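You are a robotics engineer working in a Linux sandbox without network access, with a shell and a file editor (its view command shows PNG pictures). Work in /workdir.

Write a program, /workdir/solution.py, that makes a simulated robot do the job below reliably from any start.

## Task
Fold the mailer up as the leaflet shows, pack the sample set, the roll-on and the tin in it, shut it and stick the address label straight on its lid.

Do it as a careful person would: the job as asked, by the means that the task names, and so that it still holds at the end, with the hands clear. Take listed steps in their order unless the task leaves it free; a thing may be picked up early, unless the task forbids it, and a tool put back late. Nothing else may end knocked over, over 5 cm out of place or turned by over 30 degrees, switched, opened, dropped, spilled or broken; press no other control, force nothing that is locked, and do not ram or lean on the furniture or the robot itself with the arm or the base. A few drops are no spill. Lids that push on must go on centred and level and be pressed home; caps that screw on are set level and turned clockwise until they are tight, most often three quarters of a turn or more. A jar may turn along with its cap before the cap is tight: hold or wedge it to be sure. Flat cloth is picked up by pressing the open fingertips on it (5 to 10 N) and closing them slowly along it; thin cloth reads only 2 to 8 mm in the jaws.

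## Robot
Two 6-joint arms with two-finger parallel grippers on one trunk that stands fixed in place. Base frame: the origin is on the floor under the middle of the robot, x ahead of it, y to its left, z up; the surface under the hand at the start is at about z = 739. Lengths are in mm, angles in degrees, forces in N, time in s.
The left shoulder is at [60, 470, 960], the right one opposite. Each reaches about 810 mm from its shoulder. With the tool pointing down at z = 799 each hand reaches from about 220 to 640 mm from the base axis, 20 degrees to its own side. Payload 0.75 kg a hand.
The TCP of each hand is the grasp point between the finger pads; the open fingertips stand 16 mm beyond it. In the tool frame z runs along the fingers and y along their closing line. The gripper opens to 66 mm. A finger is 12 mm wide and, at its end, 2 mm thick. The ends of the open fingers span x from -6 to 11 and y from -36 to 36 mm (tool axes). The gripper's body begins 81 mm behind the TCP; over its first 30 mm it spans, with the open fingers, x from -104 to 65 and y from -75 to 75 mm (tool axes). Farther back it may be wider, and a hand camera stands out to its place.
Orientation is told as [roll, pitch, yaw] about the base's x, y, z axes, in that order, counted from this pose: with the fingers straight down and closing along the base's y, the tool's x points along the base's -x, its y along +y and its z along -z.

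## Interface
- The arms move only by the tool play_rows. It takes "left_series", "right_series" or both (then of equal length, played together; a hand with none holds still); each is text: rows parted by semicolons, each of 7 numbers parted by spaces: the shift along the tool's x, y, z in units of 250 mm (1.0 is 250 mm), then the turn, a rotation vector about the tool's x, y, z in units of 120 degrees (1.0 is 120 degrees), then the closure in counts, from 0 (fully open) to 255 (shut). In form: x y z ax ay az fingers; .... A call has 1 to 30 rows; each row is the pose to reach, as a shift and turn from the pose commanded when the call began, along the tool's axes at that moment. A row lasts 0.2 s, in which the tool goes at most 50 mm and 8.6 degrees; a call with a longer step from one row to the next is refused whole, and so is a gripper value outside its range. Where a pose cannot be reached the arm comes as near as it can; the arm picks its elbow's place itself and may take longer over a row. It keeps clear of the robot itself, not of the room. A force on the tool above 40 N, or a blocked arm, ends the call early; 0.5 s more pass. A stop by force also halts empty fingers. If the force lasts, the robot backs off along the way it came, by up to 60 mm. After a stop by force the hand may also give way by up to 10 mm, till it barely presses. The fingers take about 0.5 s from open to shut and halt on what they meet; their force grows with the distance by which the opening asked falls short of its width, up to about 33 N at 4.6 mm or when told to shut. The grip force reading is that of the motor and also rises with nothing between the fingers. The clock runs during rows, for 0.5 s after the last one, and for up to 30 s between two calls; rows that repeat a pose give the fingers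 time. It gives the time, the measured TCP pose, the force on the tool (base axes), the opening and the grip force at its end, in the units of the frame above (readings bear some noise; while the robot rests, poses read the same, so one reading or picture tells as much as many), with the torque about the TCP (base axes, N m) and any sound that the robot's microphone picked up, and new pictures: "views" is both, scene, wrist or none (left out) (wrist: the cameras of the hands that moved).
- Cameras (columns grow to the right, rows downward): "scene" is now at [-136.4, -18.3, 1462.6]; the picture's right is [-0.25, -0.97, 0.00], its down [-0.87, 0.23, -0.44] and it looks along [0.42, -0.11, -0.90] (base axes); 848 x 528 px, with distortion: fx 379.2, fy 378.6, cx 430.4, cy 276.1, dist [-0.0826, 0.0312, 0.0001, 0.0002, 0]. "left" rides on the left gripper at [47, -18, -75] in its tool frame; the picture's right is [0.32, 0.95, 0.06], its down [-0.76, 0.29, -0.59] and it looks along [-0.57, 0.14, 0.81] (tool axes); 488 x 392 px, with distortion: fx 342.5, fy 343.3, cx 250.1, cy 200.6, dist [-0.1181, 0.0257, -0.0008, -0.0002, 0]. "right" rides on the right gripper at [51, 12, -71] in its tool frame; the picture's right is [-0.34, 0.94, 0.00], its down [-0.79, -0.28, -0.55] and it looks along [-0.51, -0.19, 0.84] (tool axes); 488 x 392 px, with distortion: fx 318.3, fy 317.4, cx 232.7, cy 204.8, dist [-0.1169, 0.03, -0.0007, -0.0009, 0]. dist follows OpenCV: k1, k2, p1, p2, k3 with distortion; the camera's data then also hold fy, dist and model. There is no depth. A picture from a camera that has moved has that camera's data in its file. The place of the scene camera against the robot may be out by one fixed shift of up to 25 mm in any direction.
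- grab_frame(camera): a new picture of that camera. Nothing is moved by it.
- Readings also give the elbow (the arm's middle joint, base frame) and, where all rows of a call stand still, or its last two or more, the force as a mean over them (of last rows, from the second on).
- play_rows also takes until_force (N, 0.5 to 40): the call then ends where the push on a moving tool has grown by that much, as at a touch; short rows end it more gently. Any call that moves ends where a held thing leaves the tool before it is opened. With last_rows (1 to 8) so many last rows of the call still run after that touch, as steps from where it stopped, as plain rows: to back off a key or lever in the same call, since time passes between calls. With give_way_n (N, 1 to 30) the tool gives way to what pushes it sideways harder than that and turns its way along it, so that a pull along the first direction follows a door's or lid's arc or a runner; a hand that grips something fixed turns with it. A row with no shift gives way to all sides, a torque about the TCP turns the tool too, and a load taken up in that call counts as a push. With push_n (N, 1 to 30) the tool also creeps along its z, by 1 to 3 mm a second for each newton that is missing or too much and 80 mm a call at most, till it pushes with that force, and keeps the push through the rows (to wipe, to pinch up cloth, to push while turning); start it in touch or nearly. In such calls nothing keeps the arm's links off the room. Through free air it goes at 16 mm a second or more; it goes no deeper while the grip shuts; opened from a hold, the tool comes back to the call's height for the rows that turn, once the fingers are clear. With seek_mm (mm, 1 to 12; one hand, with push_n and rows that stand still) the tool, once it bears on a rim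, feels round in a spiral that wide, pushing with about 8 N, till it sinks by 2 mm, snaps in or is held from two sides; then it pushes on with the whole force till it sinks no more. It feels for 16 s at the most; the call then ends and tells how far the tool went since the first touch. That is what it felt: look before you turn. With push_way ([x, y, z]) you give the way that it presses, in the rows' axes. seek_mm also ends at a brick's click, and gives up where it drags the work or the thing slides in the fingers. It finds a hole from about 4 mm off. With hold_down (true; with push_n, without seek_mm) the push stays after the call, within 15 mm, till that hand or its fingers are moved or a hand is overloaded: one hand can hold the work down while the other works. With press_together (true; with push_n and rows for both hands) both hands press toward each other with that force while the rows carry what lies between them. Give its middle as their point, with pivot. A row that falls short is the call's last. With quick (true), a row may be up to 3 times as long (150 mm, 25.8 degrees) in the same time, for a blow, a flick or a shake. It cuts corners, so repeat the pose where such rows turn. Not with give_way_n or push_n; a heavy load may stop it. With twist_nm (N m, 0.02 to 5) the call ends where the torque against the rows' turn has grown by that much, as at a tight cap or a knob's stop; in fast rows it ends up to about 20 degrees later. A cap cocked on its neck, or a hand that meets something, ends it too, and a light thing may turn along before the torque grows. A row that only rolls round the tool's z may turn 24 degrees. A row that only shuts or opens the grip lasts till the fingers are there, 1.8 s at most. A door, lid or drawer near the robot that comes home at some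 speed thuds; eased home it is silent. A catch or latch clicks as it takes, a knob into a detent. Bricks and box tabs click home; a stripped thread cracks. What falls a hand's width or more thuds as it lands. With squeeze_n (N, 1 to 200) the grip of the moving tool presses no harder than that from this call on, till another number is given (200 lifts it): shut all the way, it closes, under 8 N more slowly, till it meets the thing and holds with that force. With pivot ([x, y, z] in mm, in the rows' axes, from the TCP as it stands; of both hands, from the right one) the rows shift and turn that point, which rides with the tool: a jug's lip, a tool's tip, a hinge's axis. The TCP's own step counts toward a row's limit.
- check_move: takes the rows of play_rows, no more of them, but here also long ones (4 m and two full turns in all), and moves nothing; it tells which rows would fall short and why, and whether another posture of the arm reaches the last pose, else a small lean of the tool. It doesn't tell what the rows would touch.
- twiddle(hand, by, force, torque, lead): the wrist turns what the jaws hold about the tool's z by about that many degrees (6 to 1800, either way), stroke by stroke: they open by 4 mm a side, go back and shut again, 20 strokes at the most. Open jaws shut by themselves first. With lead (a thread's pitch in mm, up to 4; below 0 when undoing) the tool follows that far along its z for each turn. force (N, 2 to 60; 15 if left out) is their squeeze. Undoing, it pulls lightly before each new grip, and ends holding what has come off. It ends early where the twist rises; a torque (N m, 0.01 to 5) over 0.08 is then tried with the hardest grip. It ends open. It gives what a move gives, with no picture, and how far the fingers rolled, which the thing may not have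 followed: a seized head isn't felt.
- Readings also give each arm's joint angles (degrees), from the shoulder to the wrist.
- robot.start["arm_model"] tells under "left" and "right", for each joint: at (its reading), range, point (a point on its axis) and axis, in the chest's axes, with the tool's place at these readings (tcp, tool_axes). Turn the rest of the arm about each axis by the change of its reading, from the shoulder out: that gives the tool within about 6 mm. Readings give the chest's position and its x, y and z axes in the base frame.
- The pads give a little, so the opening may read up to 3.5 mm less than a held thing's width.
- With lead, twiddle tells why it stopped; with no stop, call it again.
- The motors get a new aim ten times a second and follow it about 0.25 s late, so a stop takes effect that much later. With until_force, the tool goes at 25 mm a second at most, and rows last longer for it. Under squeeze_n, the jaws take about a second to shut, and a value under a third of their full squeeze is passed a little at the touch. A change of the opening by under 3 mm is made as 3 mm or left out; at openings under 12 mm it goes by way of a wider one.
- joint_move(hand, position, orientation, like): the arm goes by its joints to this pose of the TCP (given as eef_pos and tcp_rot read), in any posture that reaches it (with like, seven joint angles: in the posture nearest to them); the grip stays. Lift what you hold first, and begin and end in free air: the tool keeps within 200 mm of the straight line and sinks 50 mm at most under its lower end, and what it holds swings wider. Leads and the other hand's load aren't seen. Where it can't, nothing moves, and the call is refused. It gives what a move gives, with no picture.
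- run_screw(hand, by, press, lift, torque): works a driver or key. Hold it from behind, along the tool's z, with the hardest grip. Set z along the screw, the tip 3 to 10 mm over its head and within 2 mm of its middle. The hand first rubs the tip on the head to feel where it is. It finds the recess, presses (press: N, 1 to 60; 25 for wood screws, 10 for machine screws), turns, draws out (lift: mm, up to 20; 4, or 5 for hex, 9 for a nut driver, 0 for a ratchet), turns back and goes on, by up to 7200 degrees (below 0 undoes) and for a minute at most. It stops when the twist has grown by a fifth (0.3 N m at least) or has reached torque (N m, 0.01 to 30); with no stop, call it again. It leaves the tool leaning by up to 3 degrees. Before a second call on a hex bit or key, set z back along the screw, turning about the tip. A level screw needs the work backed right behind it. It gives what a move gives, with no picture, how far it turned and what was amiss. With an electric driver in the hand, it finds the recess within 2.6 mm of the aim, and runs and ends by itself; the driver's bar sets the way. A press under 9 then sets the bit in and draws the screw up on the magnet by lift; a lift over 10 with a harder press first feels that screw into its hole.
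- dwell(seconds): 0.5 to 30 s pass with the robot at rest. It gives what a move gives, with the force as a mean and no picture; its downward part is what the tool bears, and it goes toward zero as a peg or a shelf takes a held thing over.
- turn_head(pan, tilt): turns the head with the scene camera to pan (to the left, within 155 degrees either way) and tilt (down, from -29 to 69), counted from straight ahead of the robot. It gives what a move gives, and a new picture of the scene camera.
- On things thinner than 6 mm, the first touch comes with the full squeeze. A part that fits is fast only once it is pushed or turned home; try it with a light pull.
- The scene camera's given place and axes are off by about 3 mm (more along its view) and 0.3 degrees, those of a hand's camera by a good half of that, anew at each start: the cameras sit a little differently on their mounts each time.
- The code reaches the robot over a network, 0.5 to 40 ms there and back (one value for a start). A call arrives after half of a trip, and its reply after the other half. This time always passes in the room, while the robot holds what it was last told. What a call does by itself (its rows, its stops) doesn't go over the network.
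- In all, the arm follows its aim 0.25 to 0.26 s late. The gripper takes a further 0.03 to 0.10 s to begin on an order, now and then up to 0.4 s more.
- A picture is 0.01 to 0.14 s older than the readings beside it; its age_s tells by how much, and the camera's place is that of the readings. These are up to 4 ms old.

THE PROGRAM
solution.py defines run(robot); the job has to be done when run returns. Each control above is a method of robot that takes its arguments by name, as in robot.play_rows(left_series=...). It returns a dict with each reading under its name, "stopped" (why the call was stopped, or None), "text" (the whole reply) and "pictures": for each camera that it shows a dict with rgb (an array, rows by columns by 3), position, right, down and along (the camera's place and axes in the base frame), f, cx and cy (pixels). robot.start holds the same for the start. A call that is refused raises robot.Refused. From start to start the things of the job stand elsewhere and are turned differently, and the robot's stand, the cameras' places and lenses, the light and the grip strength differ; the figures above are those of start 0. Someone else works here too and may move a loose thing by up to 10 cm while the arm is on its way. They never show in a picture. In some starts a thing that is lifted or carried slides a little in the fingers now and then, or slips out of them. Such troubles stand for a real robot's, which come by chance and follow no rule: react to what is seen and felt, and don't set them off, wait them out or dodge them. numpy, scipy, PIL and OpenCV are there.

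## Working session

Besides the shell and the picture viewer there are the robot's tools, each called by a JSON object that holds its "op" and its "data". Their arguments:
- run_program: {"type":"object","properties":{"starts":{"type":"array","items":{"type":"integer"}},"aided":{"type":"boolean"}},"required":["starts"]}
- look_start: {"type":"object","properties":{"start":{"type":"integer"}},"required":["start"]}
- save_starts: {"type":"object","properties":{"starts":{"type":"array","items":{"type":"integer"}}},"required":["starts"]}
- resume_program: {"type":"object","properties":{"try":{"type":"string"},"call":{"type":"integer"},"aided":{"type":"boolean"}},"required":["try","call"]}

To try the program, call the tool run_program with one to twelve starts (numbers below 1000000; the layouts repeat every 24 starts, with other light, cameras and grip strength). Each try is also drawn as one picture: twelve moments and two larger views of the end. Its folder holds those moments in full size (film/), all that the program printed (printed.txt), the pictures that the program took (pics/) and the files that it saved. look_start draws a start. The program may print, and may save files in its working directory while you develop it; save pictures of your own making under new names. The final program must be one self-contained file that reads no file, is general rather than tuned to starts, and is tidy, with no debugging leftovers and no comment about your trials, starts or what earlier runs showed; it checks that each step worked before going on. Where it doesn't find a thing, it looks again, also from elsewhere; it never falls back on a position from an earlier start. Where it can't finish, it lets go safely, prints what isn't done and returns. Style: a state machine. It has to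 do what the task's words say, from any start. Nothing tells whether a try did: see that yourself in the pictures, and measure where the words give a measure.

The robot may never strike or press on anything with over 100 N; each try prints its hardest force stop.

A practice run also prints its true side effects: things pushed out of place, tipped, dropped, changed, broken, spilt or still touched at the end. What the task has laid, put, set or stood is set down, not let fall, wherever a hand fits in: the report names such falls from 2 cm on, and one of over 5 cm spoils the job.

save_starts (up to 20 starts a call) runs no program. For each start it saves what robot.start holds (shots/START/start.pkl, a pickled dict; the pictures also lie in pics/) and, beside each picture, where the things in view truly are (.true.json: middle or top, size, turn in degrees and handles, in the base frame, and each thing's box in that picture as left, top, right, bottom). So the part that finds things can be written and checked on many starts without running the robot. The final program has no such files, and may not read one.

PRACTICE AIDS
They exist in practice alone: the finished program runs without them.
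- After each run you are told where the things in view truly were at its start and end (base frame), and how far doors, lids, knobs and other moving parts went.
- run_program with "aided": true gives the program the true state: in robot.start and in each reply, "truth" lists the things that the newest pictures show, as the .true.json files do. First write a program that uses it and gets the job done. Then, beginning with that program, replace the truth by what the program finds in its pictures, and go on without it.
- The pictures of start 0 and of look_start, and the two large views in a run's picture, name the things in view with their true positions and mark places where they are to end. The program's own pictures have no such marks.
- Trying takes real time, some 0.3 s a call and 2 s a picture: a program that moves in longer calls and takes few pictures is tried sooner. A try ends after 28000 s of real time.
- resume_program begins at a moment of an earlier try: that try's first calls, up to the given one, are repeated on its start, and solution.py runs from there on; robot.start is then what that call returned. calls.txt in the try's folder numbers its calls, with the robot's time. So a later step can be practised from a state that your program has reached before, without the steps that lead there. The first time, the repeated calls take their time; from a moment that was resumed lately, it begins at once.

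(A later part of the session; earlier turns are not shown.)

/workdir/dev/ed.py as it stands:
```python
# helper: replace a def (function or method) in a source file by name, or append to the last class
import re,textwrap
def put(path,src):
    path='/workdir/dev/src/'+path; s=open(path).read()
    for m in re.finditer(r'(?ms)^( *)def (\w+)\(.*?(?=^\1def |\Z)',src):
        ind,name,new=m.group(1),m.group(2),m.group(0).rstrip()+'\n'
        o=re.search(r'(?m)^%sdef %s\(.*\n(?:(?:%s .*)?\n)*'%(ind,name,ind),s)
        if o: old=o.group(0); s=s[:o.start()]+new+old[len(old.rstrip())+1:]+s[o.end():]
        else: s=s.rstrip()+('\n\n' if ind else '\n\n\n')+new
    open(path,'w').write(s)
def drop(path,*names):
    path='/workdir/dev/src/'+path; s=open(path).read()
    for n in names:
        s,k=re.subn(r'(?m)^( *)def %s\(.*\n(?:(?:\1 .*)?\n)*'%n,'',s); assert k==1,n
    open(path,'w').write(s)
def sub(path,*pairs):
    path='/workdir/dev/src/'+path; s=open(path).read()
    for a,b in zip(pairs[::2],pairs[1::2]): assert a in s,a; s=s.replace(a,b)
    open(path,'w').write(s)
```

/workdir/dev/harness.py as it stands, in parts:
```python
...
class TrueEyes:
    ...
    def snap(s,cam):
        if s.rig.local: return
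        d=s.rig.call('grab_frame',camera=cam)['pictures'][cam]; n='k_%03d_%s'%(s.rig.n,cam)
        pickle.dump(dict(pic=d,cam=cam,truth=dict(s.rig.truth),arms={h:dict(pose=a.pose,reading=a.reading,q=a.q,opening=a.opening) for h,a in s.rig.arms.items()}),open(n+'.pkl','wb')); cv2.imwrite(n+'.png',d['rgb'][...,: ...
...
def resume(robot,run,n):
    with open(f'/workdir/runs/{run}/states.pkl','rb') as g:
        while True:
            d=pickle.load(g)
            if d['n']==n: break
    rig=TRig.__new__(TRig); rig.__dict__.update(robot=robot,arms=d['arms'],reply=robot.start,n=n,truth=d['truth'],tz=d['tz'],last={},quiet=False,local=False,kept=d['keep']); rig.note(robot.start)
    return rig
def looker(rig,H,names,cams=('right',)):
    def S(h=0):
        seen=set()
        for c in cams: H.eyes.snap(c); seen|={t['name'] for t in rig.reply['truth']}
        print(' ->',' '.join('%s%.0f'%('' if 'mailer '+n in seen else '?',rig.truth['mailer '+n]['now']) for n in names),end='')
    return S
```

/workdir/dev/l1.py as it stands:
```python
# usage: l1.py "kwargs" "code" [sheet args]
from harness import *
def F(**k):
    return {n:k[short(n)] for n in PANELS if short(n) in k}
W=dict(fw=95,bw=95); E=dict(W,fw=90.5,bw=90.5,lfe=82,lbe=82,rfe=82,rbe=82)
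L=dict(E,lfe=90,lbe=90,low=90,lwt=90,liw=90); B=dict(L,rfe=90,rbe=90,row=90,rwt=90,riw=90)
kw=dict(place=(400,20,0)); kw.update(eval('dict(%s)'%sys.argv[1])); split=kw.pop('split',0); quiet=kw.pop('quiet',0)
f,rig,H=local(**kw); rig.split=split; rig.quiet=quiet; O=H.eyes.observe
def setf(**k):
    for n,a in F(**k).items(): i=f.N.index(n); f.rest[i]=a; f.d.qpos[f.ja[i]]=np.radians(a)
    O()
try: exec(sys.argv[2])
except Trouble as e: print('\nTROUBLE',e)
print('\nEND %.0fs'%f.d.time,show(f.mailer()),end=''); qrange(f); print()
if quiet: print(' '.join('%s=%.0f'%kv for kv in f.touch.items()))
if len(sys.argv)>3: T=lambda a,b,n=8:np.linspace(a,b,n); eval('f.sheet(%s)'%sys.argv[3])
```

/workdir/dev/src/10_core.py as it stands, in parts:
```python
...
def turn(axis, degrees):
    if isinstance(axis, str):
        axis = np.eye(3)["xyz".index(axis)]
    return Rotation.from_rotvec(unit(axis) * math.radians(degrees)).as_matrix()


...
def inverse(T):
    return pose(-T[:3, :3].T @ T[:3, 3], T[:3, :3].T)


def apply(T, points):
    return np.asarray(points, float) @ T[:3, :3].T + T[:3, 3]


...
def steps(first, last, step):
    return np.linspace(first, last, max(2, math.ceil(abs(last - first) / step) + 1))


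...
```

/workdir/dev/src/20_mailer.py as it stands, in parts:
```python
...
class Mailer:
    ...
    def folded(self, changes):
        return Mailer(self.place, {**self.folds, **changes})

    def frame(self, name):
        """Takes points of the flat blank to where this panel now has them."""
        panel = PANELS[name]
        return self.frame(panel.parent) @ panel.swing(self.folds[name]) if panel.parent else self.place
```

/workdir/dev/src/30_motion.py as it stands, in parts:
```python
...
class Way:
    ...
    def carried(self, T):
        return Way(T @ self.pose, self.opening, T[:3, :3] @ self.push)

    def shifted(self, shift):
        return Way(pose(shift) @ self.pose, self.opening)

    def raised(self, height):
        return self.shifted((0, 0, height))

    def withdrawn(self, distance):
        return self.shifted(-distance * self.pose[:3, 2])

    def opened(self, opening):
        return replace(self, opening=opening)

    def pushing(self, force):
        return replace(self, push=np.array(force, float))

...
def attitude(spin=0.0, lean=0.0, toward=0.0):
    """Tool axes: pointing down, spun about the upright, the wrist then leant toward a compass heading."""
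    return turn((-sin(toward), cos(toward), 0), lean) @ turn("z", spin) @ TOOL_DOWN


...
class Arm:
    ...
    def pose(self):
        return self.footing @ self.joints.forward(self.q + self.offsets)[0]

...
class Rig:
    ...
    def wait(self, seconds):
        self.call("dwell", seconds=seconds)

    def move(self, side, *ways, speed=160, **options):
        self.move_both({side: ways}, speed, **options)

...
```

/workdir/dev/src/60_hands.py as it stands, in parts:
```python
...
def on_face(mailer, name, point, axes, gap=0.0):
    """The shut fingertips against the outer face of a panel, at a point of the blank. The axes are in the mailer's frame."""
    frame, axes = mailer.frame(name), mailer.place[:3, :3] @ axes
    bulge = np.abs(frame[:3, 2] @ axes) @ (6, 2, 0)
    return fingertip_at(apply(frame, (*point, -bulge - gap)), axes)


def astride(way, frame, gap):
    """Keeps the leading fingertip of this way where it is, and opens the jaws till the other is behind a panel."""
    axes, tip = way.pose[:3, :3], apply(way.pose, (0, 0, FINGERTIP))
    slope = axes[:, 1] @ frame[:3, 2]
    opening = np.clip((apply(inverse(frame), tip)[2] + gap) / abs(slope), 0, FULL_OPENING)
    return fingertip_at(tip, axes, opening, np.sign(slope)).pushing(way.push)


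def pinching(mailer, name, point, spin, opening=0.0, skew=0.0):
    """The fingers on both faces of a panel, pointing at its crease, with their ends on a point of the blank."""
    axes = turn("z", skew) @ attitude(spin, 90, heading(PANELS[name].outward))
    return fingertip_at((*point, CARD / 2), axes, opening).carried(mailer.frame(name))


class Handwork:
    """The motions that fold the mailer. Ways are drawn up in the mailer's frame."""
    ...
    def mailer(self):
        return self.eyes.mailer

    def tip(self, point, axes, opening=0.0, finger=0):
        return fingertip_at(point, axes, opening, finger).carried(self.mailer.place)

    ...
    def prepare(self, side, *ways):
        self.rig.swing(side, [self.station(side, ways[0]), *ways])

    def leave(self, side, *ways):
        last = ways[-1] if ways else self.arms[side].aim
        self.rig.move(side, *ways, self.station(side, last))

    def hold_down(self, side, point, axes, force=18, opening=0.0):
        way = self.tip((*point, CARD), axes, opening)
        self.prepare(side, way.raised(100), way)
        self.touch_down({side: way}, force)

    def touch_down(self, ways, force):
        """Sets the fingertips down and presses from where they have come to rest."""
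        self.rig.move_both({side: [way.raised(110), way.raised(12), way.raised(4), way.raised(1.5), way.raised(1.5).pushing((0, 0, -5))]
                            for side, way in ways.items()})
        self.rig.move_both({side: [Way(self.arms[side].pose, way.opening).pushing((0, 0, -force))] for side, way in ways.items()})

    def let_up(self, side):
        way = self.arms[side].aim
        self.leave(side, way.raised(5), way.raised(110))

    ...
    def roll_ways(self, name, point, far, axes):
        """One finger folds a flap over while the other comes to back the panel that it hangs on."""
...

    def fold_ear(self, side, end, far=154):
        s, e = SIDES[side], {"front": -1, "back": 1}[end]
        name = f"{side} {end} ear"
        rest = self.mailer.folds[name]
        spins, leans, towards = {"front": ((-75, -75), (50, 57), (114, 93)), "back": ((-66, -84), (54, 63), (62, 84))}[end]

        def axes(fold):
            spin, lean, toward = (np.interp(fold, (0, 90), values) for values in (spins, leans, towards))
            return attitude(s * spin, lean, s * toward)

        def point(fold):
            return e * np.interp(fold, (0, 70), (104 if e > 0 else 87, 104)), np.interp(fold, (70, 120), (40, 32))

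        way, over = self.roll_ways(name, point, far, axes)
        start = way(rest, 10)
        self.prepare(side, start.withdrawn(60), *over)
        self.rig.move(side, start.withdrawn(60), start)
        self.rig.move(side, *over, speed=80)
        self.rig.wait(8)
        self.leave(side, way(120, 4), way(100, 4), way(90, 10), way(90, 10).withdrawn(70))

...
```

{"op": "resume_program", "data": {"try": "041_start0", "call": 274, "aided": true}}

```text
start 0: the program ran to its end; ended at 447 s after 14 calls; force stops 0; side effects: wj mailer right side is still touched; wj mailer right inner is still touched; picture: runs/042_start0/film.png
truly, at the start (base frame, mm): mailer middle [309.0, -64.0, 741.0], turned -104.0 degrees; sample set middle [464.0, 198.0, 747.0], turned 57.0 degrees; mailer inside top [313.0, -65.0, 742.0], turned -104.0 degrees; roll-on middle [317.0, 266.0, 748.0], turned -45.0 degrees; tin middle [563.0, 298.0, 747.0], turned 45.0 degrees; address label middle [395.0, -345.0, 815.0], turned -109.0 degrees; mailer left inner wall middle [359.0, 141.0, 741.0], turned to 0.0 degrees (shut 90.0, open 0.0); mailer left wall top middle [350.0, 104.0, 741.0], turned to 0.0 degrees (shut 90.0, open 0.0); mailer back wall middle [401.0, -86.0, 741.0], turned to -0.0 degrees (shut 90.0, open 0.0); mailer right back ear middle [370.0, -204.0, 741.0], turned to 0.0 degrees (shut 90.0, open 0.0); mailer right outer wall middle [277.0, -194.0, 741.0], turned to -0.0 degrees (shut 90.0, open 0.0); mailer left outer wall middle [341.0, 66.0, 741.0], turned to -0.0 degrees (shut 90.0, open 0.0); mailer right wall top middle [268.0, -232.0, 741.0], turned to 0.0 degrees (shut 90.0, open 0.0); mailer front wall middle [217.0, -41.0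, 741.0], turned to 0.0 degrees (shut 90.0, open 0.0); mailer lid middle [491.0, -108.0, 741.0], turned to -0.0 degrees (shut 90.0, open 0.0); mailer left back ear middle [428.0, 32.0, 741.0], turned to 0.0 degrees (shut 90.0, open 0.0)
truly, at the end (base frame, mm): mailer middle [405.0, -67.0, 773.0], turned -89.0 degrees; sample set middle [511.0, 237.0, 747.0], turned 24.0 degrees; mailer inside top [409.0, -66.0, 774.0], turned -89.0 degrees; roll-on middle [315.0, 326.0, 748.0], turned 15.0 degrees; tin middle [563.0, 298.0, 747.0], turned 45.0 degrees; address label middle [395.0, -345.0, 815.0], turned -109.0 degrees; mailer right wall top middle [408.0, -138.0, 873.0], turned to 56.2 degrees (shut 90.0, open 0.0); mailer right front ear middle [373.0, -146.0, 837.0], turned to 89.2 degrees (shut 90.0, open 0.0); mailer right inner wall middle [407.0, -122.0, 842.0], turned to 86.7 degrees (shut 90.0, open 0.0); mailer right outer wall middle [407.0, -151.0, 838.0], turned to 86.8 degrees (shut 90.0, open 0.0); mailer right lid wing middle [477.0, -134.0, 928.0], turned to 1.0 degrees (shut 90.0, open 0.0); mailer front wall middle [345.0, -56.0, 808.0], turned to 87.4 degrees (shut 90.0, open 0.0); mailer back wall middle [467.0, -55.0, 805.0], turned to 86.4 degrees (shut 90.0, open 0.0); mailer lid middle [476.0, -26.0, 893.0], turned to -1.1 degrees (shut 90.0, open 0.0); mailer left inner wall middle [404.0, 32.0, 779.0], turned to 95.8 degrees (shut 90.0, open 0.0); mailer left wall top middle [405.0, 46.0, 811.0], turned to 83.6 degrees (shut 90.0, open 0.0)
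truly, parts that move: mailer left inner wall turns from 90 (shut) to 0 (open) degrees: 0 at the start, 0 to 107.9 on the way, 95.8 at the end; mailer left wall top turns from 90 (shut) to 0 (open) degrees: 0 at the start, 0 to 98.7 on the way, 83.6 at the end; mailer back wall turns from 90 (shut) to 0 (open) degrees: -0 at the start, -0 to 89.4 on the way, 86.4 at the end; mailer right back ear turns from 90 (shut) to 0 (open) degrees: 0 at the start, 0 to 0 on the way, 0 at the end; mailer right outer wall turns from 90 (shut) to 0 (open) degrees: -0 at the start, -0 to 90.3 on the way, 86.8 at the end; mailer left outer wall turns from 90 (shut) to 0 (open) degrees: -0 at the start, -0 to 90.1 on the way, 89.6 at the end; mailer right wall top turns from 90 (shut) to 0 (open) degrees: 0 at the start, 0 to 74.5 on the way, 56.2 at the end; mailer front wall turns from 90 (shut) to 0 (open) degrees: 0 at the start, 0 to 88.2 on the way, 87.4 at the end
```

```bash
cd /workdir && cat $(dev/last)/out.txt | grep -v '^  ' | cut -c1-220
```

```text
276 442s <module>:6 (403 -37 0 y0.0 t1) fw:88 bw:86 lid:-1 low:90 lwt:84 liw:96 lfe:90 lbe:90 llw:-4 row:90 rwt:67 riw:109 rfe:90 rbe:90 rlw:1 [R lag 4,0,1 F 4,5,-3 o9] -> 90 67 109 tip -21,-97,68
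278 443s <module>:7 (403 -37 2 y0.0 t1) rwt:70 riw:107 [R lag 2,-1,-4 F -2,0,19 o10] -> 90 70 107 tip -19,-98,64
280 444s <module>:7 (403 -38 7 y0.0 t4) [R lag 1,-3,-10 F 1,3,20 o10] -> 90 70 107 tip -18,-100,55
282 445s <module>:7 (403 -38 10 y0.0 t6) [R lag 0,-1,-7 F 0,2,23 o10] -> 90 70 107 tip -18,-101,48
284 446s <module>:8 (412 -43 2 y1.0 t1) fw:87 row:88 rwt:59 riw:90 [R lag 10,5,6 F 4,3,-2 o24] -> 88 59 90
286 447s <module>:9 (405 -66 32 y1.0 t18) row:87 rwt:56 riw:87 [R lag 4,0,4 F 0,-1,-4 o24] [R lag 4,0,4 F 0,-1,-4 o24]Traceback (most recent call last):
S.Trouble: the right arm does not reach [ 385. -159.  111.]
```

```bash
cd /workdir/dev && cat > exp.py <<'E'
rig=resume(robot,'041_start0',274); H=Handwork(rig,TrueEyes(rig)); O=H.eyes.observe
S=looker(rig,H,['right outer wall','right wall top','right inner wall'],('right',))
a=rig.arms['right']; l=rig.arms['left']
Z=lambda a:print(' tip',iv(apply(inverse(H.mailer.place)@a.pose,(0,0,16))),end='')
H.hold_down('left',(-18,55),attitude(180),15); O()
f=lambda u,z,o,r=0:H.tip((u,-99.8,z),attitude(180)@turn('y',r),o,1)
rig.move('right',f(-20,60,16),f(-20,40,26),f(-20,12,36),speed=50); S(); Z(a)
rig.move('right',f(-20,13,20),f(-20,15,10),speed=15); S(); Z(a)
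rig.move('right',f(0,18,10,15),f(22,22,10,30),speed=50); S(); Z(a)
for z in (16,12,8,4): rig.move('right',f(22,z,10,30),speed=40); S(); Z(a)
for F in (5,10,15): rig.move('right',Way(a.pose,10).pushing((0,0,-F)),speed=40); S(); Z(a)
rig.wait(6); S(); O()
H.leave('right',f(22,15,10,30),f(-10,30,10,10).opened(24),f(-20,60,10).opened(24),f(-20,110,10).opened(24)); O()
H.let_up('left'); O()
for i in range(3): rig.wait(20); O()
E
```

```text
(no output)
```

{"op": "resume_program", "data": {"try": "041_start0", "call": 274, "aided": true}}

```text
start 0: the program ran to its end; ended at 450 s after 6 calls; force stops 0; side effects: wj mailer is still touched; wj mailer right side is still touched; wj mailer right inner is still touched; picture: runs/043_start0/film.png
truly, at the start (base frame, mm): mailer middle [309.0, -64.0, 741.0], turned -104.0 degrees; sample set middle [464.0, 198.0, 747.0], turned 57.0 degrees; mailer inside top [313.0, -65.0, 742.0], turned -104.0 degrees; roll-on middle [317.0, 266.0, 748.0], turned -45.0 degrees; tin middle [563.0, 298.0, 747.0], turned 45.0 degrees; address label middle [395.0, -345.0, 815.0], turned -109.0 degrees; mailer left inner wall middle [359.0, 141.0, 741.0], turned to 0.0 degrees (shut 90.0, open 0.0); mailer left wall top middle [350.0, 104.0, 741.0], turned to 0.0 degrees (shut 90.0, open 0.0); mailer back wall middle [401.0, -86.0, 741.0], turned to -0.0 degrees (shut 90.0, open 0.0); mailer right back ear middle [370.0, -204.0, 741.0], turned to 0.0 degrees (shut 90.0, open 0.0); mailer right outer wall middle [277.0, -194.0, 741.0], turned to -0.0 degrees (shut 90.0, open 0.0); mailer left outer wall middle [341.0, 66.0, 741.0], turned to -0.0 degrees (shut 90.0, open 0.0); mailer right wall top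 middle [268.0, -232.0, 741.0], turned to 0.0 degrees (shut 90.0, open 0.0); mailer front wall middle [217.0, -41.0, 741.0], turned to 0.0 degrees (shut 90.0, open 0.0); mailer lid middle [491.0, -108.0, 741.0], turned to -0.0 degrees (shut 90.0, open 0.0); mailer left back ear middle [428.0, 32.0, 741.0], turned to 0.0 degrees (shut 90.0, open 0.0)
truly, at the end (base frame, mm): mailer middle [397.0, -37.0, 741.0], turned -90.0 degrees; sample set middle [511.0, 237.0, 747.0], turned 24.0 degrees; mailer inside top [401.0, -37.0, 742.0], turned -90.0 degrees; roll-on middle [315.0, 326.0, 748.0], turned 15.0 degrees; address label middle [395.0, -345.0, 815.0], turned -109.0 degrees; mailer right wall top middle [398.0, -132.0, 813.0], turned to 67.2 degrees (shut 90.0, open 0.0); mailer left inner wall middle [397.0, 55.0, 778.0], turned to 95.8 degrees (shut 90.0, open 0.0); mailer right inner wall middle [398.0, -128.0, 779.0], turned to 112.1 degrees (shut 90.0, open 0.0); mailer left outer wall middle [397.0, 62.0, 777.0], turned to 89.6 degrees (shut 90.0, open 0.0); mailer right outer wall middle [398.0, -135.0, 777.0], turned to 90.0 degrees (shut 90.0, open 0.0); mailer left wall top middle [397.0, 58.0, 812.0], turned to 83.6 degrees (shut 90.0, open 0.0); mailer front wall middle [337.0, -37.0, 776.0], turned to 88.0 degrees (shut 90.0, open 0.0); mailer back wall middle [459.0, -36.0, 776.0], turned to 86.4 degrees (shut 90.0, open 0.0); mailer right lid wing middle [466.0, -150.0, 869.0], turned to 1.0 degrees (shut 90.0, open 0.0); mailer lid middle [466.0, -36.0, 869.0], turned to -1.5 degrees (shut 90.0, open 0.0); mailer left lid wing middle [466.0, 77.0, 869.0], turned to -1.4 degrees (shut 90.0, open 0.0)
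truly, parts that move: mailer left inner wall turns from 90 (shut) to 0 (open) degrees: 0 at the start, 0 to 95.8 on the way, 95.8 at the end; mailer left wall top turns from 90 (shut) to 0 (open) degrees: 0 at the start, 0 to 83.6 on the way, 83.6 at the end; mailer back wall turns from 90 (shut) to 0 (open) degrees: -0 at the start, -0 to 86.4 on the way, 86.4 at the end; mailer right back ear turns from 90 (shut) to 0 (open) degrees: 0 at the start, 0 to 0 on the way, 0 at the end; mailer right outer wall turns from 90 (shut) to 0 (open) degrees: -0 at the start, -0 to 90 on the way, 90 at the end; mailer left outer wall turns from 90 (shut) to 0 (open) degrees: -0 at the start, -0 to 89.6 on the way, 89.6 at the end; mailer right wall top turns from 90 (shut) to 0 (open) degrees: 0 at the start, 0 to 70.1 on the way, 67.2 at the end; mailer front wall turns from 90 (shut) to 0 (open) degrees: 0 at the start, 0 to 88 on the way, 88 at the end
```

```bash
cd /workdir && cat $(dev/last)/out.txt | grep -v '^  ' | cut -c1-220
```

```text
276 446s prepare:52 (398 -36 3 y0.0 t2) fw:88 bw:86 lid:-2 low:90 lwt:84 liw:96 lfe:90 lbe:90 llw:-4 row:90 rwt:70 riw:110 rfe:90 rbe:90 rlw:1 q 40,7,99,-1,74,-140
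277 449s touch_down:65 (397 -37 0 y0.0 t0) rwt:67 riw:112 [L lag -2,-1,-2 F 1,-2,8 o0]
278 450s touch_down:67  [L lag 0,0,0 F 2,0,17 o0] [R lag 1,0,0 F 0,1,-2 o8]Traceback (most recent call last):
S.Trouble: the right arm does not reach [ 377. -129.   76.]
```

```bash
cd /workdir/dev && cat > exp.py <<'E'
rig=resume(robot,'041_start0',274); H=Handwork(rig,TrueEyes(rig)); O=H.eyes.observe
S=looker(rig,H,['right outer wall','right wall top','right inner wall'],('right',))
a=rig.arms['right']; l=rig.arms['left']
Z=lambda a:print(' tip',iv(apply(inverse(H.mailer.place)@a.pose,(0,0,16))),end='')
f=lambda u,z,o,r=-12:H.tip((u,-99.8,z),attitude(180)@turn('y',r),o,1)
rig.move('right',f(-28,60,16),f(-33,40,26),f(-33,12,36),speed=50); S(); Z(a)
rig.move('right',f(-33,13,20),f(-33,15,9),speed=15); S(); Z(a)
rig.move('right',f(-33,15,9).opened(0),squeeze_n=4); S(); Z(a); O()
w=H.tip((20,-96,78),attitude(-140,68,93))
H.prepare('left',w)
rig.move('left',w.withdrawn(200).raised(40),w.withdrawn(60).raised(15),w.raised(5)); S()
for F in (0,4,8,12,18): rig.move('left',w.pushing((0,0,-F))); S(); Z(l)
H.eyes.snap('left')
rig.wait(6); S(); O()
rig.move('right',Way(a.pose,24),squeeze_n=200); S()
H.leave('right',a.aim.raised(100))
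H.leave('left',w.raised(8),w.withdrawn(60).raised(15),w.withdrawn(200).raised(40)); O()
for i in range(3): rig.wait(20); O()
E
```

```text
(no output)
```

{"op": "resume_program", "data": {"try": "041_start0", "call": 274, "aided": true}}

```text
start 0: the program ran to its end; ended at 532 s after 37 calls; force stops 0; side effects: none; picture: runs/044_start0/film.png
truly, at the start (base frame, mm): mailer middle [309.0, -64.0, 741.0], turned -104.0 degrees; sample set middle [464.0, 198.0, 747.0], turned 57.0 degrees; mailer inside top [313.0, -65.0, 742.0], turned -104.0 degrees; roll-on middle [317.0, 266.0, 748.0], turned -45.0 degrees; tin middle [563.0, 298.0, 747.0], turned 45.0 degrees; address label middle [395.0, -345.0, 815.0], turned -109.0 degrees; mailer left inner wall middle [359.0, 141.0, 741.0], turned to 0.0 degrees (shut 90.0, open 0.0); mailer left wall top middle [350.0, 104.0, 741.0], turned to 0.0 degrees (shut 90.0, open 0.0); mailer back wall middle [401.0, -86.0, 741.0], turned to -0.0 degrees (shut 90.0, open 0.0); mailer right back ear middle [370.0, -204.0, 741.0], turned to 0.0 degrees (shut 90.0, open 0.0); mailer right outer wall middle [277.0, -194.0, 741.0], turned to -0.0 degrees (shut 90.0, open 0.0); mailer left outer wall middle [341.0, 66.0, 741.0], turned to -0.0 degrees (shut 90.0, open 0.0); mailer right wall top middle [268.0, -232.0, 741.0], turned to 0.0 degrees (shut 90.0, open 0.0); mailer front wall middle [217.0, -41.0, 741.0], turned to 0.0 degrees (shut 90.0, open 0.0); mailer lid middle [491.0, -108.0, 741.0], turned to -0.0 degrees (shut 90.0, open 0.0); mailer left back ear middle [428.0, 32.0, 741.0], turned to 0.0 degrees (shut 90.0, open 0.0)
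truly, at the end (base frame, mm): mailer middle [395.0, -40.0, 741.0], turned -91.0 degrees; sample set middle [511.0, 237.0, 747.0], turned 24.0 degrees; mailer inside top [399.0, -40.0, 742.0], turned -91.0 degrees; roll-on middle [315.0, 326.0, 748.0], turned 15.0 degrees; tin middle [563.0, 298.0, 747.0], turned 45.0 degrees; address label middle [395.0, -345.0, 815.0], turned -109.0 degrees; mailer right lid wing middle [463.0, -155.0, 869.0], turned to 1.0 degrees (shut 90.0, open 0.0); mailer left lid wing middle [467.0, 72.0, 869.0], turned to -1.3 degrees (shut 90.0, open 0.0); label feeder middle [436.0, -359.0, 777.0], turned -109.0 degrees; mailer right wall top middle [394.0, -135.0, 813.0], turned to 69.3 degrees (shut 90.0, open 0.0); mailer left wall top middle [397.0, 55.0, 812.0], turned to 83.6 degrees (shut 90.0, open 0.0); mailer right outer wall middle [394.0, -139.0, 777.0], turned to 89.9 degrees (shut 90.0, open 0.0); mailer right inner wall middle [394.0, -132.0, 779.0], turned to 109.4 degrees (shut 90.0, open 0.0); mailer left outer wall middle [397.0, 58.0, 777.0], turned to 89.6 degrees (shut 90.0, open 0.0); mailer left inner wall middle [396.0, 51.0, 778.0], turned to 95.8 degrees (shut 90.0, open 0.0); mailer right back ear middle [429.0, -136.0, 777.0], turned to 89.6 degrees (shut 90.0, open 0.0)
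truly, parts that move: mailer left inner wall turns from 90 (shut) to 0 (open) degrees: 0 at the start, 0 to 95.8 on the way, 95.8 at the end; mailer left wall top turns from 90 (shut) to 0 (open) degrees: 0 at the start, 0 to 83.6 on the way, 83.6 at the end; mailer back wall turns from 90 (shut) to 0 (open) degrees: -0 at the start, -0 to 86.6 on the way, 85.7 at the end; mailer right back ear turns from 90 (shut) to 0 (open) degrees: 0 at the start, 0 to 89.6 on the way, 89.6 at the end; mailer right outer wall turns from 90 (shut) to 0 (open) degrees: -0 at the start, -0 to 90 on the way, 89.9 at the end; mailer left outer wall turns from 90 (shut) to 0 (open) degrees: -0 at the start, -0 to 89.6 on the way, 89.6 at the end; mailer right wall top turns from 90 (shut) to 0 (open) degrees: 0 at the start, 0 to 72.5 on the way, 69.3 at the end; mailer front wall turns from 90 (shut) to 0 (open) degrees: 0 at the start, 0 to 88 on the way, 87.6 at the end
```

```bash
cd /workdir && cat $(dev/last)/out.txt | grep -v '^  ' | cut -c1-220
```

```text
276 443s <module>:7 (400 -33 0 y-1.0 t0) fw:88 bw:86 lid:-1 low:90 lwt:84 liw:96 lfe:90 lbe:90 llw:-4 row:88 rwt:64 riw:92 rfe:90 rbe:90 rlw:1 [R lag 7,3,2 F -5,-5,3 o36] -> 88 64 92 tip -25,-78,14
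278 446s <module>:8 (399 -35 3 y0.0 t2) bw:87 row:90 rwt:72 riw:108 (left tool) [R lag 6,0,0 F 1,2,-1 o8] -> 90 72 108 tip -27,-94,15
280 447s <module>:9 (395 -39 1 y0.0 t1) fw:87 rwt:71 riw:109 [R lag 1,-3,2 F -4,-4,2 o9] -> 90 71 109 tip -32,-98,17
283 449s prepare:52 (394 -39 1 y0.0 t1) llw:-1 q 13,4,130,-97,-64,-4
284 453s <module>:12 (405 -47 0 y-5.0 t1) bw:83 lid:-6 [L lag 28,18,4 F -4,16,7 o0] -> 90 71 109
286 453s <module>:13 (406 -47 0 y-5.0 t1) fw:88 [L lag 29,16,8 F -4,13,8 o0] -> 90 71 109 tip 50,-80,86
288 454s <module>:13 (403 -45 0 y-4.0 t1) lid:-5 [L lag 20,17,-9 F 3,2,2 o0] -> 90 71 109 tip 40,-79,69
290 455s <module>:13 (400 -43 0 y-3.0 t0) bw:84 lid:-3 [L lag 11,14,-20 F 3,0,3 o0] -> 90 71 109 tip 31,-81,58
292 456s <module>:13 (396 -41 0 y-2.0 t0) lid:-2 [L lag 3,14,-32 F 2,0,1 o0] -> 90 71 109 tip 23,-82,45
294 456s <module>:13 (395 -40 0 y-1.0 t0) bw:85 [L lag -8,14,-46 F 2,-2,2 o0] -> 90 71 109 tip 12,-82,30
297 463s <module>:15 bw:86 -> 90 71 109
300 464s <module>:16 lid:-1 rwt:69 [R lag -1,-1,0 F 4,5,-3 o24] -> 90 69 109
302 466s leave:56  [R lag 1,0,-2 F 5,4,0 o24]
303 470s leave:56  [L lag 2,2,0 F 4,-2,-1 o0]
305 490s <module>:19 
307 511s <module>:19 
309 532s <module>:19 
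```

```bash
cd /workdir/dev && python3 - <<'E'
from ed import *
drop('60_hands.py','fold_ear')
put('60_hands.py','''
    def roll_flap(self, side, name, along, far=154):
        """Folds in a flap at the side of the upright back wall or lid."""
        s, rest = SIDES[side], self.mailer.folds[name]

        def axes(fold):
            spin, lean, toward = (np.interp(fold, (0, 90), values) for values in ((-66, -84), (54, 63), (62, 84)))
            return attitude(s * spin, lean, s * toward)

        way, over = self.roll_ways(name, lambda fold: (along, np.interp(fold, (70, 120), (40, 32))), far, axes)
        start = way(rest, 10)
        self.prepare(side, start.withdrawn(60), *over)
        self.rig.move(side, start.withdrawn(60), start)
        self.rig.move(side, *over, speed=80)
        self.rig.wait(8)
        self.leave(side, way(120, 4), way(100, 4), way(90, 10), way(90, 10).withdrawn(70))

    def tuck_grip(self, side, fold, opening=0.0):
        s = SIDES[side]
        return pinching(self.mailer.folded({"tuck flap": fold}), "tuck flap", (284, s * 66), -s * 90, opening, s * 70)

    def hold_tuck(self, side):
        rest = self.mailer.folds["tuck flap"]
        near = self.tuck_grip(side, rest, 40)
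        self.prepare(side, near.withdrawn(90), near, self.tuck_grip(side, 100))
        self.rig.move(side, near.withdrawn(90), near, near.opened(0), near.opened(0))
        self.rig.move(side, Way(self.arms[side].pose).pushing((0, 0, -4)))

    def release_tuck(self, side, fold):
        way = self.tuck_grip(side, fold, 30)
        self.leave(side, way.opened(0), way, way.withdrawn(100))

    def twist_tuck(self, side, far=100):
        self.rig.move(side, *[self.tuck_grip(side, fold) for fold in steps(self.mailer.folds["tuck flap"], far, 6.5)])
        self.rig.wait(6)
        self.rig.move(side, *[self.tuck_grip(side, fold) for fold in steps(far, 60, 6.5)])
        self.release_tuck(side, 58)

    def hold_wall_top(self, side, u=-35, force=14):
        s = SIDES[side]
        way = self.tip((u, s * 91, 78), attitude(-s * 90, 35, s * 90))
        self.prepare(side, way.raised(110), way)
        self.touch_down({side: way}, force)

    def shut_lid(self, side):
        s, folds = SIDES[side], self.mailer.folds

        def fork(lid, tuck, gap=0.0):
            mailer = self.mailer.folded({"lid": lid, "tuck flap": tuck})
            axes = turn("y", np.interp(lid, (0, 55), (0, -20))) @ attitude(-s * 90, 40, s * 90)
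            leading = on_face(mailer, "tuck flap", (284, s * 35), axes, gap)
            return astride(leading, mailer.frame("lid"), np.interp(tuck, (70, 100), (8, 1)) + gap)

        level = 180 - folds["back wall"]
        start = vec(folds["lid"], folds["tuck flap"])
        keys = [start, vec(20, 85), vec(40, 106), vec(level - 38, 112), vec(level - 24, 108)]
        ways = [fork(*(a + (b - a) * t)) for a, b in zip(keys, keys[1:]) for t in (0.25, 0.5, 0.75, 1)]
        press = [on_face(self.mailer.folded({"lid": lid}), "lid", (208, s * 35), ways[-1].carried(inverse(self.mailer.place)).pose[:3, :3])
                 for lid in steps(level - 22, level + 1, 5)]
        rear = int(np.sign(ways[-1].pose[:3, 1] @ self.mailer.place[:3, 0]))
        press = [Way(way.pose @ pose((0, -rear * FULL_OPENING / 2, 0)), FULL_OPENING) for way in press]
        above = fork(*start, 10)
        self.prepare(side, above.withdrawn(60), *ways, *press)
        self.rig.move(side, above.withdrawn(60).shifted((0, s * 80, 0)), above.withdrawn(50), above)
        self.rig.move(side, *ways, speed=60)
        self.rig.move(side, *press, press[-1].pushing((0, 0, -4)), speed=60)
        self.rig.wait(8)
        self.leave(side, press[-1].raised(60))
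''')
E
python3 l1.py "place=(395,-40,0),folds=F(**dict(B,fw=88,bw=87))" "
H.hold_tuck('right'); H.roll_flap('left','left lid wing',195); O(); H.hold_tuck('left'); H.release_tuck('right',0); O(); H.roll_flap('right','right lid wing',195); O(); H.hold_wall_top('right'); H.twist_tuck('left'); O(); rig.split=3; H.shut_lid('left'); H.let_up('right')" "[6,13,17,35,46,62,68,84,88,91,94,99],views=((150,25),)"
```

```text
1 4s prepare:52 (395 -40 -0 y-0.0 t0) fw:88 bw:87 low:90 lwt:90 liw:90 lfe:90 lbe:90 row:90 rwt:90 riw:90 rfe:90 rbe:90 |   q -3,6,128,-107,-79,48
2 6s hold_tuck:309 (397 -35 1 y-0.2 t1) | R.f+:tf=50 R.f-:tf=49  [R lag 0,2,-1 F -1,1,-1 o3]
3 7s hold_tuck:310 (396 -34 1 y0.2 t1) lid:1 tf:-1 |   [R lag -2,2,-1 F 2,1,5 o3]
4 9s prepare:52 (396 -35 0 y0.1 t0) |   q 16,14,105,53,81,-69
5 11s roll_flap:296 (395 -36 0 y0.3 t0) |   [L lag -1,0,-1 F 0,0,0 o-0]
6 17s roll_flap:297 (379 -46 7 y-0.2 t5) lid:0 tf:4 llw:151 | R.f+:tf=80 R.f-:tf=81 L.f-:llw=4 L.f+:lid=4  [L lag -4,-4,-1 F -1,2,0 o20]
7 25s roll_flap:298 (388 -46 4 y0.1 t2) lid:-1 tf:1 llw:154 | L.f-:llw=2 R.f+:tf=53 R.f-:tf=53 
8 27s leave:56 (392 -45 3 y0.2 t2) tf:0 llw:92 | L.f-:llw=1  [L lag 0,0,0 F 0,0,0 o58]
9 31s prepare:52  | R.f+:tf=34 R.f-:tf=34  q 13,7,127,-97,-68,52
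10 33s hold_tuck:309 (393 -46 4 y0.2 t2) lid:0 tf:-1 | R.f+:tf=59 R.f-:tf=65 L.f+:tf=49 L.f-:tf=51  [L lag 0,-1,-1 F 0,0,0 o3]
11 34s hold_tuck:310 (394 -47 3 y0.2 t2) |   [L lag 0,-1,-1 F 2,-1,15 o3]
12 37s leave:56 (384 -46 2 y-0.4 t1) lid:-1 tf:0 | R.f+:tf=38 R.f-:tf=37  [R lag 0,0,0 F 0,0,0 o30]
13 40s prepare:52 (390 -38 1 y0.1 t1) tf:-1 |   q 3,11,110,47,89,-77
14 42s roll_flap:296 (390 -32 3 y-0.1 t2) |   [R lag -1,0,-1 F 0,0,0 o-0]
15 48s roll_flap:297 (381 -9 17 y1.1 t9) tf:5 rlw:97 | L.f+:tf=91 L.f-:tf=90 R.f+:rlw=4 R.f-:lid=6 R.f-:rlw=8 L.f-:lid=30  [R lag 7,-6,-3 F 0,-6,0 o20]
16 56s roll_flap:298 (380 -6 18 y1.1 t9) | L.f+:tf=50 L.f-:tf=50 R.f+:rlw=3 R.f-:lid=3 R.f-:rlw=4 
17 58s leave:56 (377 -12 16 y-0.1 t8) tf:3 rlw:54 | L.f+:lid=18  [R lag 0,0,0 F 0,0,0 o58]
18 59s prepare:52  | L.f+:tf=43 L.f-:tf=23  q 15,-3,120,40,60,-94
19 62s touch_down:65 (378 -13 20 y0.9 t11) lid:6 tf:0 | L.f+:lid=31 R.rail:rlw=10 R.f+:rwt=5  [R lag 2,2,5 F -3,-2,12 o-0]
20 63s touch_down:67 (378 -13 19 y0.9 t10) tf:-1 | L.f-:tf=46 R.f+:rwt=8  [R lag 0,1,-1 F -3,-1,17 o-0]
21 67s twist_tuck:317 (568 17 55 y8.3 t66) fw:87 tf:27 | L.f+:lid=9 L.f-:llw=47  [L lag 0,-1,-1 F 0,1,0 o3]
22 73s twist_tuck:318 (570 17 56 y8.5 t67) lid:5 tf:26 | L.f+:tf=40 L.f-:tf=40 
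23 75s twist_tuck:319 (561 29 59 y-0.6 t62) lid:-1 tf:-2 | L.f+:lid=21  [L lag 3,1,6 F 0,2,3 o3]
24 77s leave:56 (502 32 81 y-165.1 t110) fw:90 lid:6 tf:11 | L.f+:lid=9 L.f+:tf=37 L.f-:tf=37 R.f-:lid=1  [L lag 0,0,0 F 0,0,0 o30]
TROUBLE the left arm has no posture for [563.   1.  77.]

END 77s (502 32 81 y-165.1 t110) fw:90 bw:87 lid:6 tf:11 low:90 lwt:90 liw:90 lfe:90 lbe:90 llw:92 row:90 rwt:90 riw:90 rfe:90 rbe:90 rlw:54
 left [   8.    2.   55. -100.  -70. -113.] [ 40.  50. 142.  81.  88.  73.] min|j5| 46.0
 right [  -5.   -4.   70. -108.  -80. -118.] [ 41.  41. 129.  81.  90.  68.] min|j5| 30.0
```

View /workdir/pics/m.png

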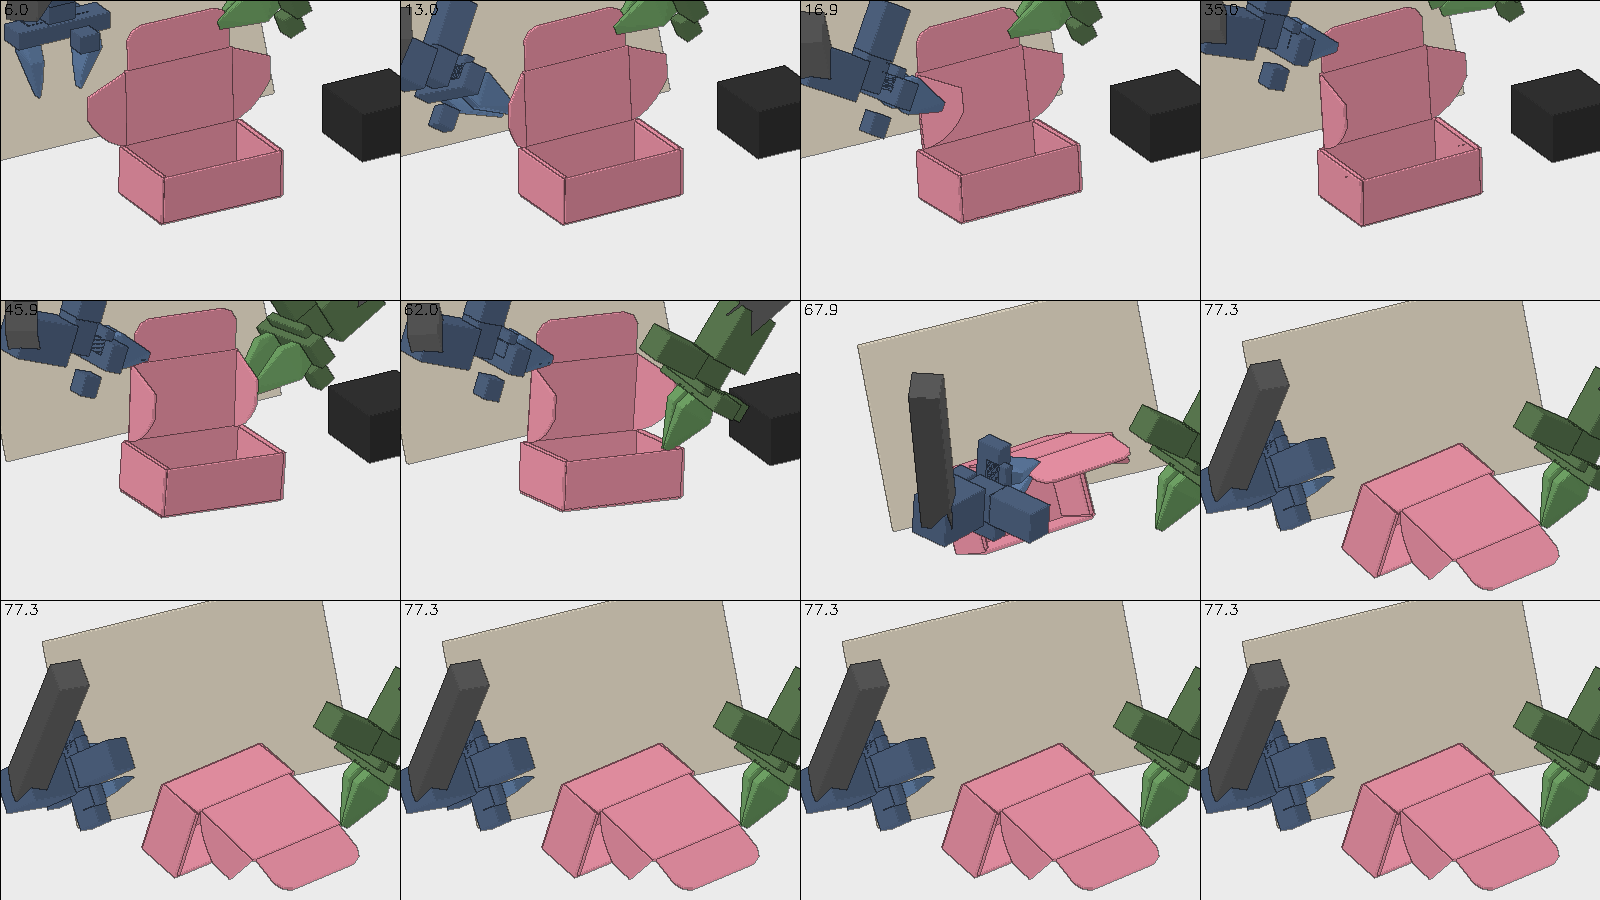

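```bash
cd /workdir/dev && python3 - <<'E'
from ed import *
drop('60_hands.py','hold_tuck','release_tuck','tuck_grip')
sub('60_hands.py','def roll_flap(self, side, name, along, far=154):','def roll_flap(self, side, name, along, radius, far=154):','np.interp(fold, (70, 120), (40, 32))','np.interp(fold, (60, 120), (radius, 32))')
put('60_hands.py','''
    def twist_tuck(self, side, far=100):
        s, rest = SIDES[side], self.mailer.folds["tuck flap"]

        def grip(fold, opening=0.0):
            return pinching(self.mailer.folded({"tuck flap": fold}), "tuck flap", (284, s * 66), -s * 90, opening, s * 70)

        near = grip(rest, 40)
        twist = [grip(fold) for fold in steps(rest, far, 6.5)]
        self.prepare(side, near.withdrawn(90), near, *twist)
        self.rig.move(side, near.withdrawn(90), near, twist[0], *twist)
        self.rig.wait(6)
        self.leave(side, *map(grip, steps(far, 60, 6.5)), grip(60, 30), grip(60, 30).withdrawn(100))

    def hold_wall_top(self, side, force=18):
        s = SIDES[side]
        way = self.tip((-30, s * 90, 78), attitude(-s * 90, 35, s * 90), 30)
        self.prepare(side, way.raised(110), way)
        self.touch_down({side: way}, force)
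''')
E
python3 l1.py "place=(395,-40,0),folds=F(**dict(B,fw=88,bw=87))" "
H.hold_wall_top('right'); O(); H.roll_flap('left','left lid wing',178,47); H.hold_wall_top('left'); H.let_up('right'); O(); H.roll_flap('right','right lid wing',178,47); O(); H.twist_tuck('right'); O(); rig.split=3; H.shut_lid('right'); H.let_up('left')" "[6,13,17,35,46,62,68,80,83,86,89,94],views=((210,25),)"
```

```text
1 3s prepare:52 (395 -40 -0 y-0.0 t0) fw:88 bw:87 low:90 lwt:90 liw:90 lfe:90 lbe:90 row:90 rwt:90 riw:90 rfe:90 rbe:90 |   q 11,-4,120,39,63,-97
2 6s touch_down:65 (395 -40 -0 y0.1 t0) | R.f+:rwt=6 R.f-:rwt=13  [R lag -1,-1,-2 F 1,-1,16 o30]
3 7s touch_down:67  | R.f+:rwt=13  [R lag 0,0,0 F 1,0,24 o30]
4 9s prepare:52  |   q 16,13,105,53,81,-69
5 12s roll_flap:296  | R.f-:rwt=9  [L lag -1,0,-1 F 0,0,0 o-0]
6 17s roll_flap:297 (395 -40 1 y0.1 t0) lid:1 llw:153 | L.f-:llw=3 L.f+:lid=5  [L lag 0,-1,0 F 0,2,1 o20]
7 25s roll_flap:298 (394 -40 1 y0.1 t0) | L.f+:lid=2 L.f-:llw=2 
8 28s leave:56 (395 -40 -0 y0.0 t0) lid:0 llw:92 |   [L lag 0,0,0 F 0,0,0 o61]
9 29s prepare:52  |   q 24,0,116,39,56,-86
10 32s touch_down:65 (395 -41 -0 y-0.1 t0) | L.f+:lwt=12 L.f-:lwt=11  [L lag -1,1,-2 F -3,2,7 o30]
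11 32s touch_down:67 (395 -41 -0 y-0.2 t0) | L.f-:lwt=21  [L lag 0,0,0 F 7,-1,30 o30]
12 35s leave:56 (408 -37 -0 y0.9 t0) |   [R lag 0,0,0 F 0,0,0 o30]
13 36s prepare:52 (408 -37 -0 y1.0 t0) | L.f+:lwt=6  q 5,12,109,47,89,-77
14 38s roll_flap:296  | L.f+:lwt=2  [R lag -1,0,-1 F 0,0,0 o-0]
15 43s roll_flap:297 (417 -33 3 y2.5 t2) lid:8 rlw:140 | L.f+:lwt=7 R.f+:rlw=4 R.f-:lid=8  [R lag 6,-4,1 F 2,-3,1 o20]
16 51s roll_flap:298 (417 -32 3 y2.5 t2) lid:9 rlw:141 | R.f+:rlw=3 R.f-:lid=3 
17 54s leave:56 (417 -33 1 y2.0 t1) lid:0 rlw:84 | R.f+:rlw=1  [R lag 0,0,0 F 0,0,0 o61]
18 57s prepare:52 (416 -33 1 y2.0 t1) | L.f-:lwt=9 L.f-:low=3  q -2,7,127,-107,-79,48
19 64s twist_tuck:310 (419 -31 -0 y2.6 t0) lid:4 tf:97 | L.f-:low=22 L.f-:lwt=23 L.f+:low=9 R.f+:tf=50 R.f-:tf=50 R.f+:rlw=20  [R lag -2,2,0 F -3,-2,-1 o3]
20 70s twist_tuck:311 (435 -31 -0 y3.1 t0) lid:11 tf:90 | L.f+:lwt=31 L.f+:low=20 
21 74s leave:56 (436 -31 0 y3.3 t0) lid:0 tf:54 | L.f+:lwt=11  [R lag 0,0,0 F 0,0,0 o30]
22 76s prepare:52 (436 -31 -0 y3.4 t0) | L.f+:low=14  q 9,-2,121,-135,-65,75
23 78s shut_lid:339 (447 -27 0 y4.9 t0) | L.f+:low=31  [R lag 0,1,-1 F 0,0,0 o42]
24 80s shut_lid:340 (450 -25 -0 y5.7 t0) lid:22 tf:63 | R.f+:tf=2  [R lag 0,0,2 F 0,-1,1 o46]
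25 82s shut_lid:340 (452 -24 -0 y6.0 t0) lid:30 tf:77 rlw:86 | R.f-:lid=4 R.f-:tf=2  [R lag 8,-1,11 F 2,0,4 o45]
26 83s shut_lid:340 (463 -18 -0 y11.2 t0) lid:53 tf:58 rlw:89 | R.f-:lid=29 R.f-:tf=5 L.f+:lwt=6  [R lag -1,2,8 F 0,0,1 o46]
27 84s shut_lid:340 (470 -14 -0 y14.9 t0) lid:69 tf:54 | R.f+:tf=1 R.f-:lid=12 L.f+:lwt=2 R.f-:tf=2  [R lag -2,2,0 F 0,0,1 o49]
28 85s shut_lid:340 (475 -11 -0 y16.8 t0) lid:78 | R.f-:lid=6  [R lag -3,2,0 F -1,0,1 o57]
29 86s shut_lid:340 (477 -10 0 y18.3 t0) lid:80 | R.f-:lid=25 R.f-:tf=28  [R lag -3,2,0 F 0,0,1 o60]
30 87s shut_lid:341 (472 -16 3 y16.6 t3) lid:83 tf:55 llw:93 | R.f-:tf=47  [R lag 4,-2,0 F 1,-1,1 o66]
31 88s shut_lid:341 (476 -19 4 y17.6 t3) fw:91 bw:91 lid:88 tf:34 llw:95 | R.f-:lid=447 R.f-:tf=434  [R lag 6,-7,0 F -3,-13,10 o66]
32 89s shut_lid:341 (479 -20 7 y16.7 t7) bw:90 tf:29 llw:94 |   [R lag 5,-9,-1 F -9,-18,26 o66]
33 97s shut_lid:342 (491 -20 19 y13.4 t10) fw:90 bw:91 lid:87 tf:35 llw:92 | L.f+:low=80 R.f-:lid=1150 R.f-:tf=1322 R.f-:fw=42 
34 100s leave:56 (508 -245 115 y31.0 t46) fw:88 bw:87 lid:47 tf:52 |   [R lag -1,0,-1 F 0,0,-1 o66]
35 103s leave:56 (493 -255 98 y27.3 t38) lid:46 tf:46 | R.f-:lid=21 R.f-:tf=26 feeder:floor=0  [L lag 0,0,0 F 0,0,0 o30]
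END 103s (493 -255 98 y27.3 t38) fw:88 bw:87 lid:46 tf:46 low:90 lwt:90 liw:90 lfe:90 lbe:90 llw:92 row:90 rwt:90 riw:90 rfe:90 rbe:90 rlw:89
 left [  13.   -2.   58.    0.   33. -114.] [ 45.  50. 123.  83.  87.  40.] min|j5| 33.0
 right [  -3.  -12.   58. -142.  -79. -118.] [ 43.  48. 142.  79.  93. 108.] min|j5| 19.0
```

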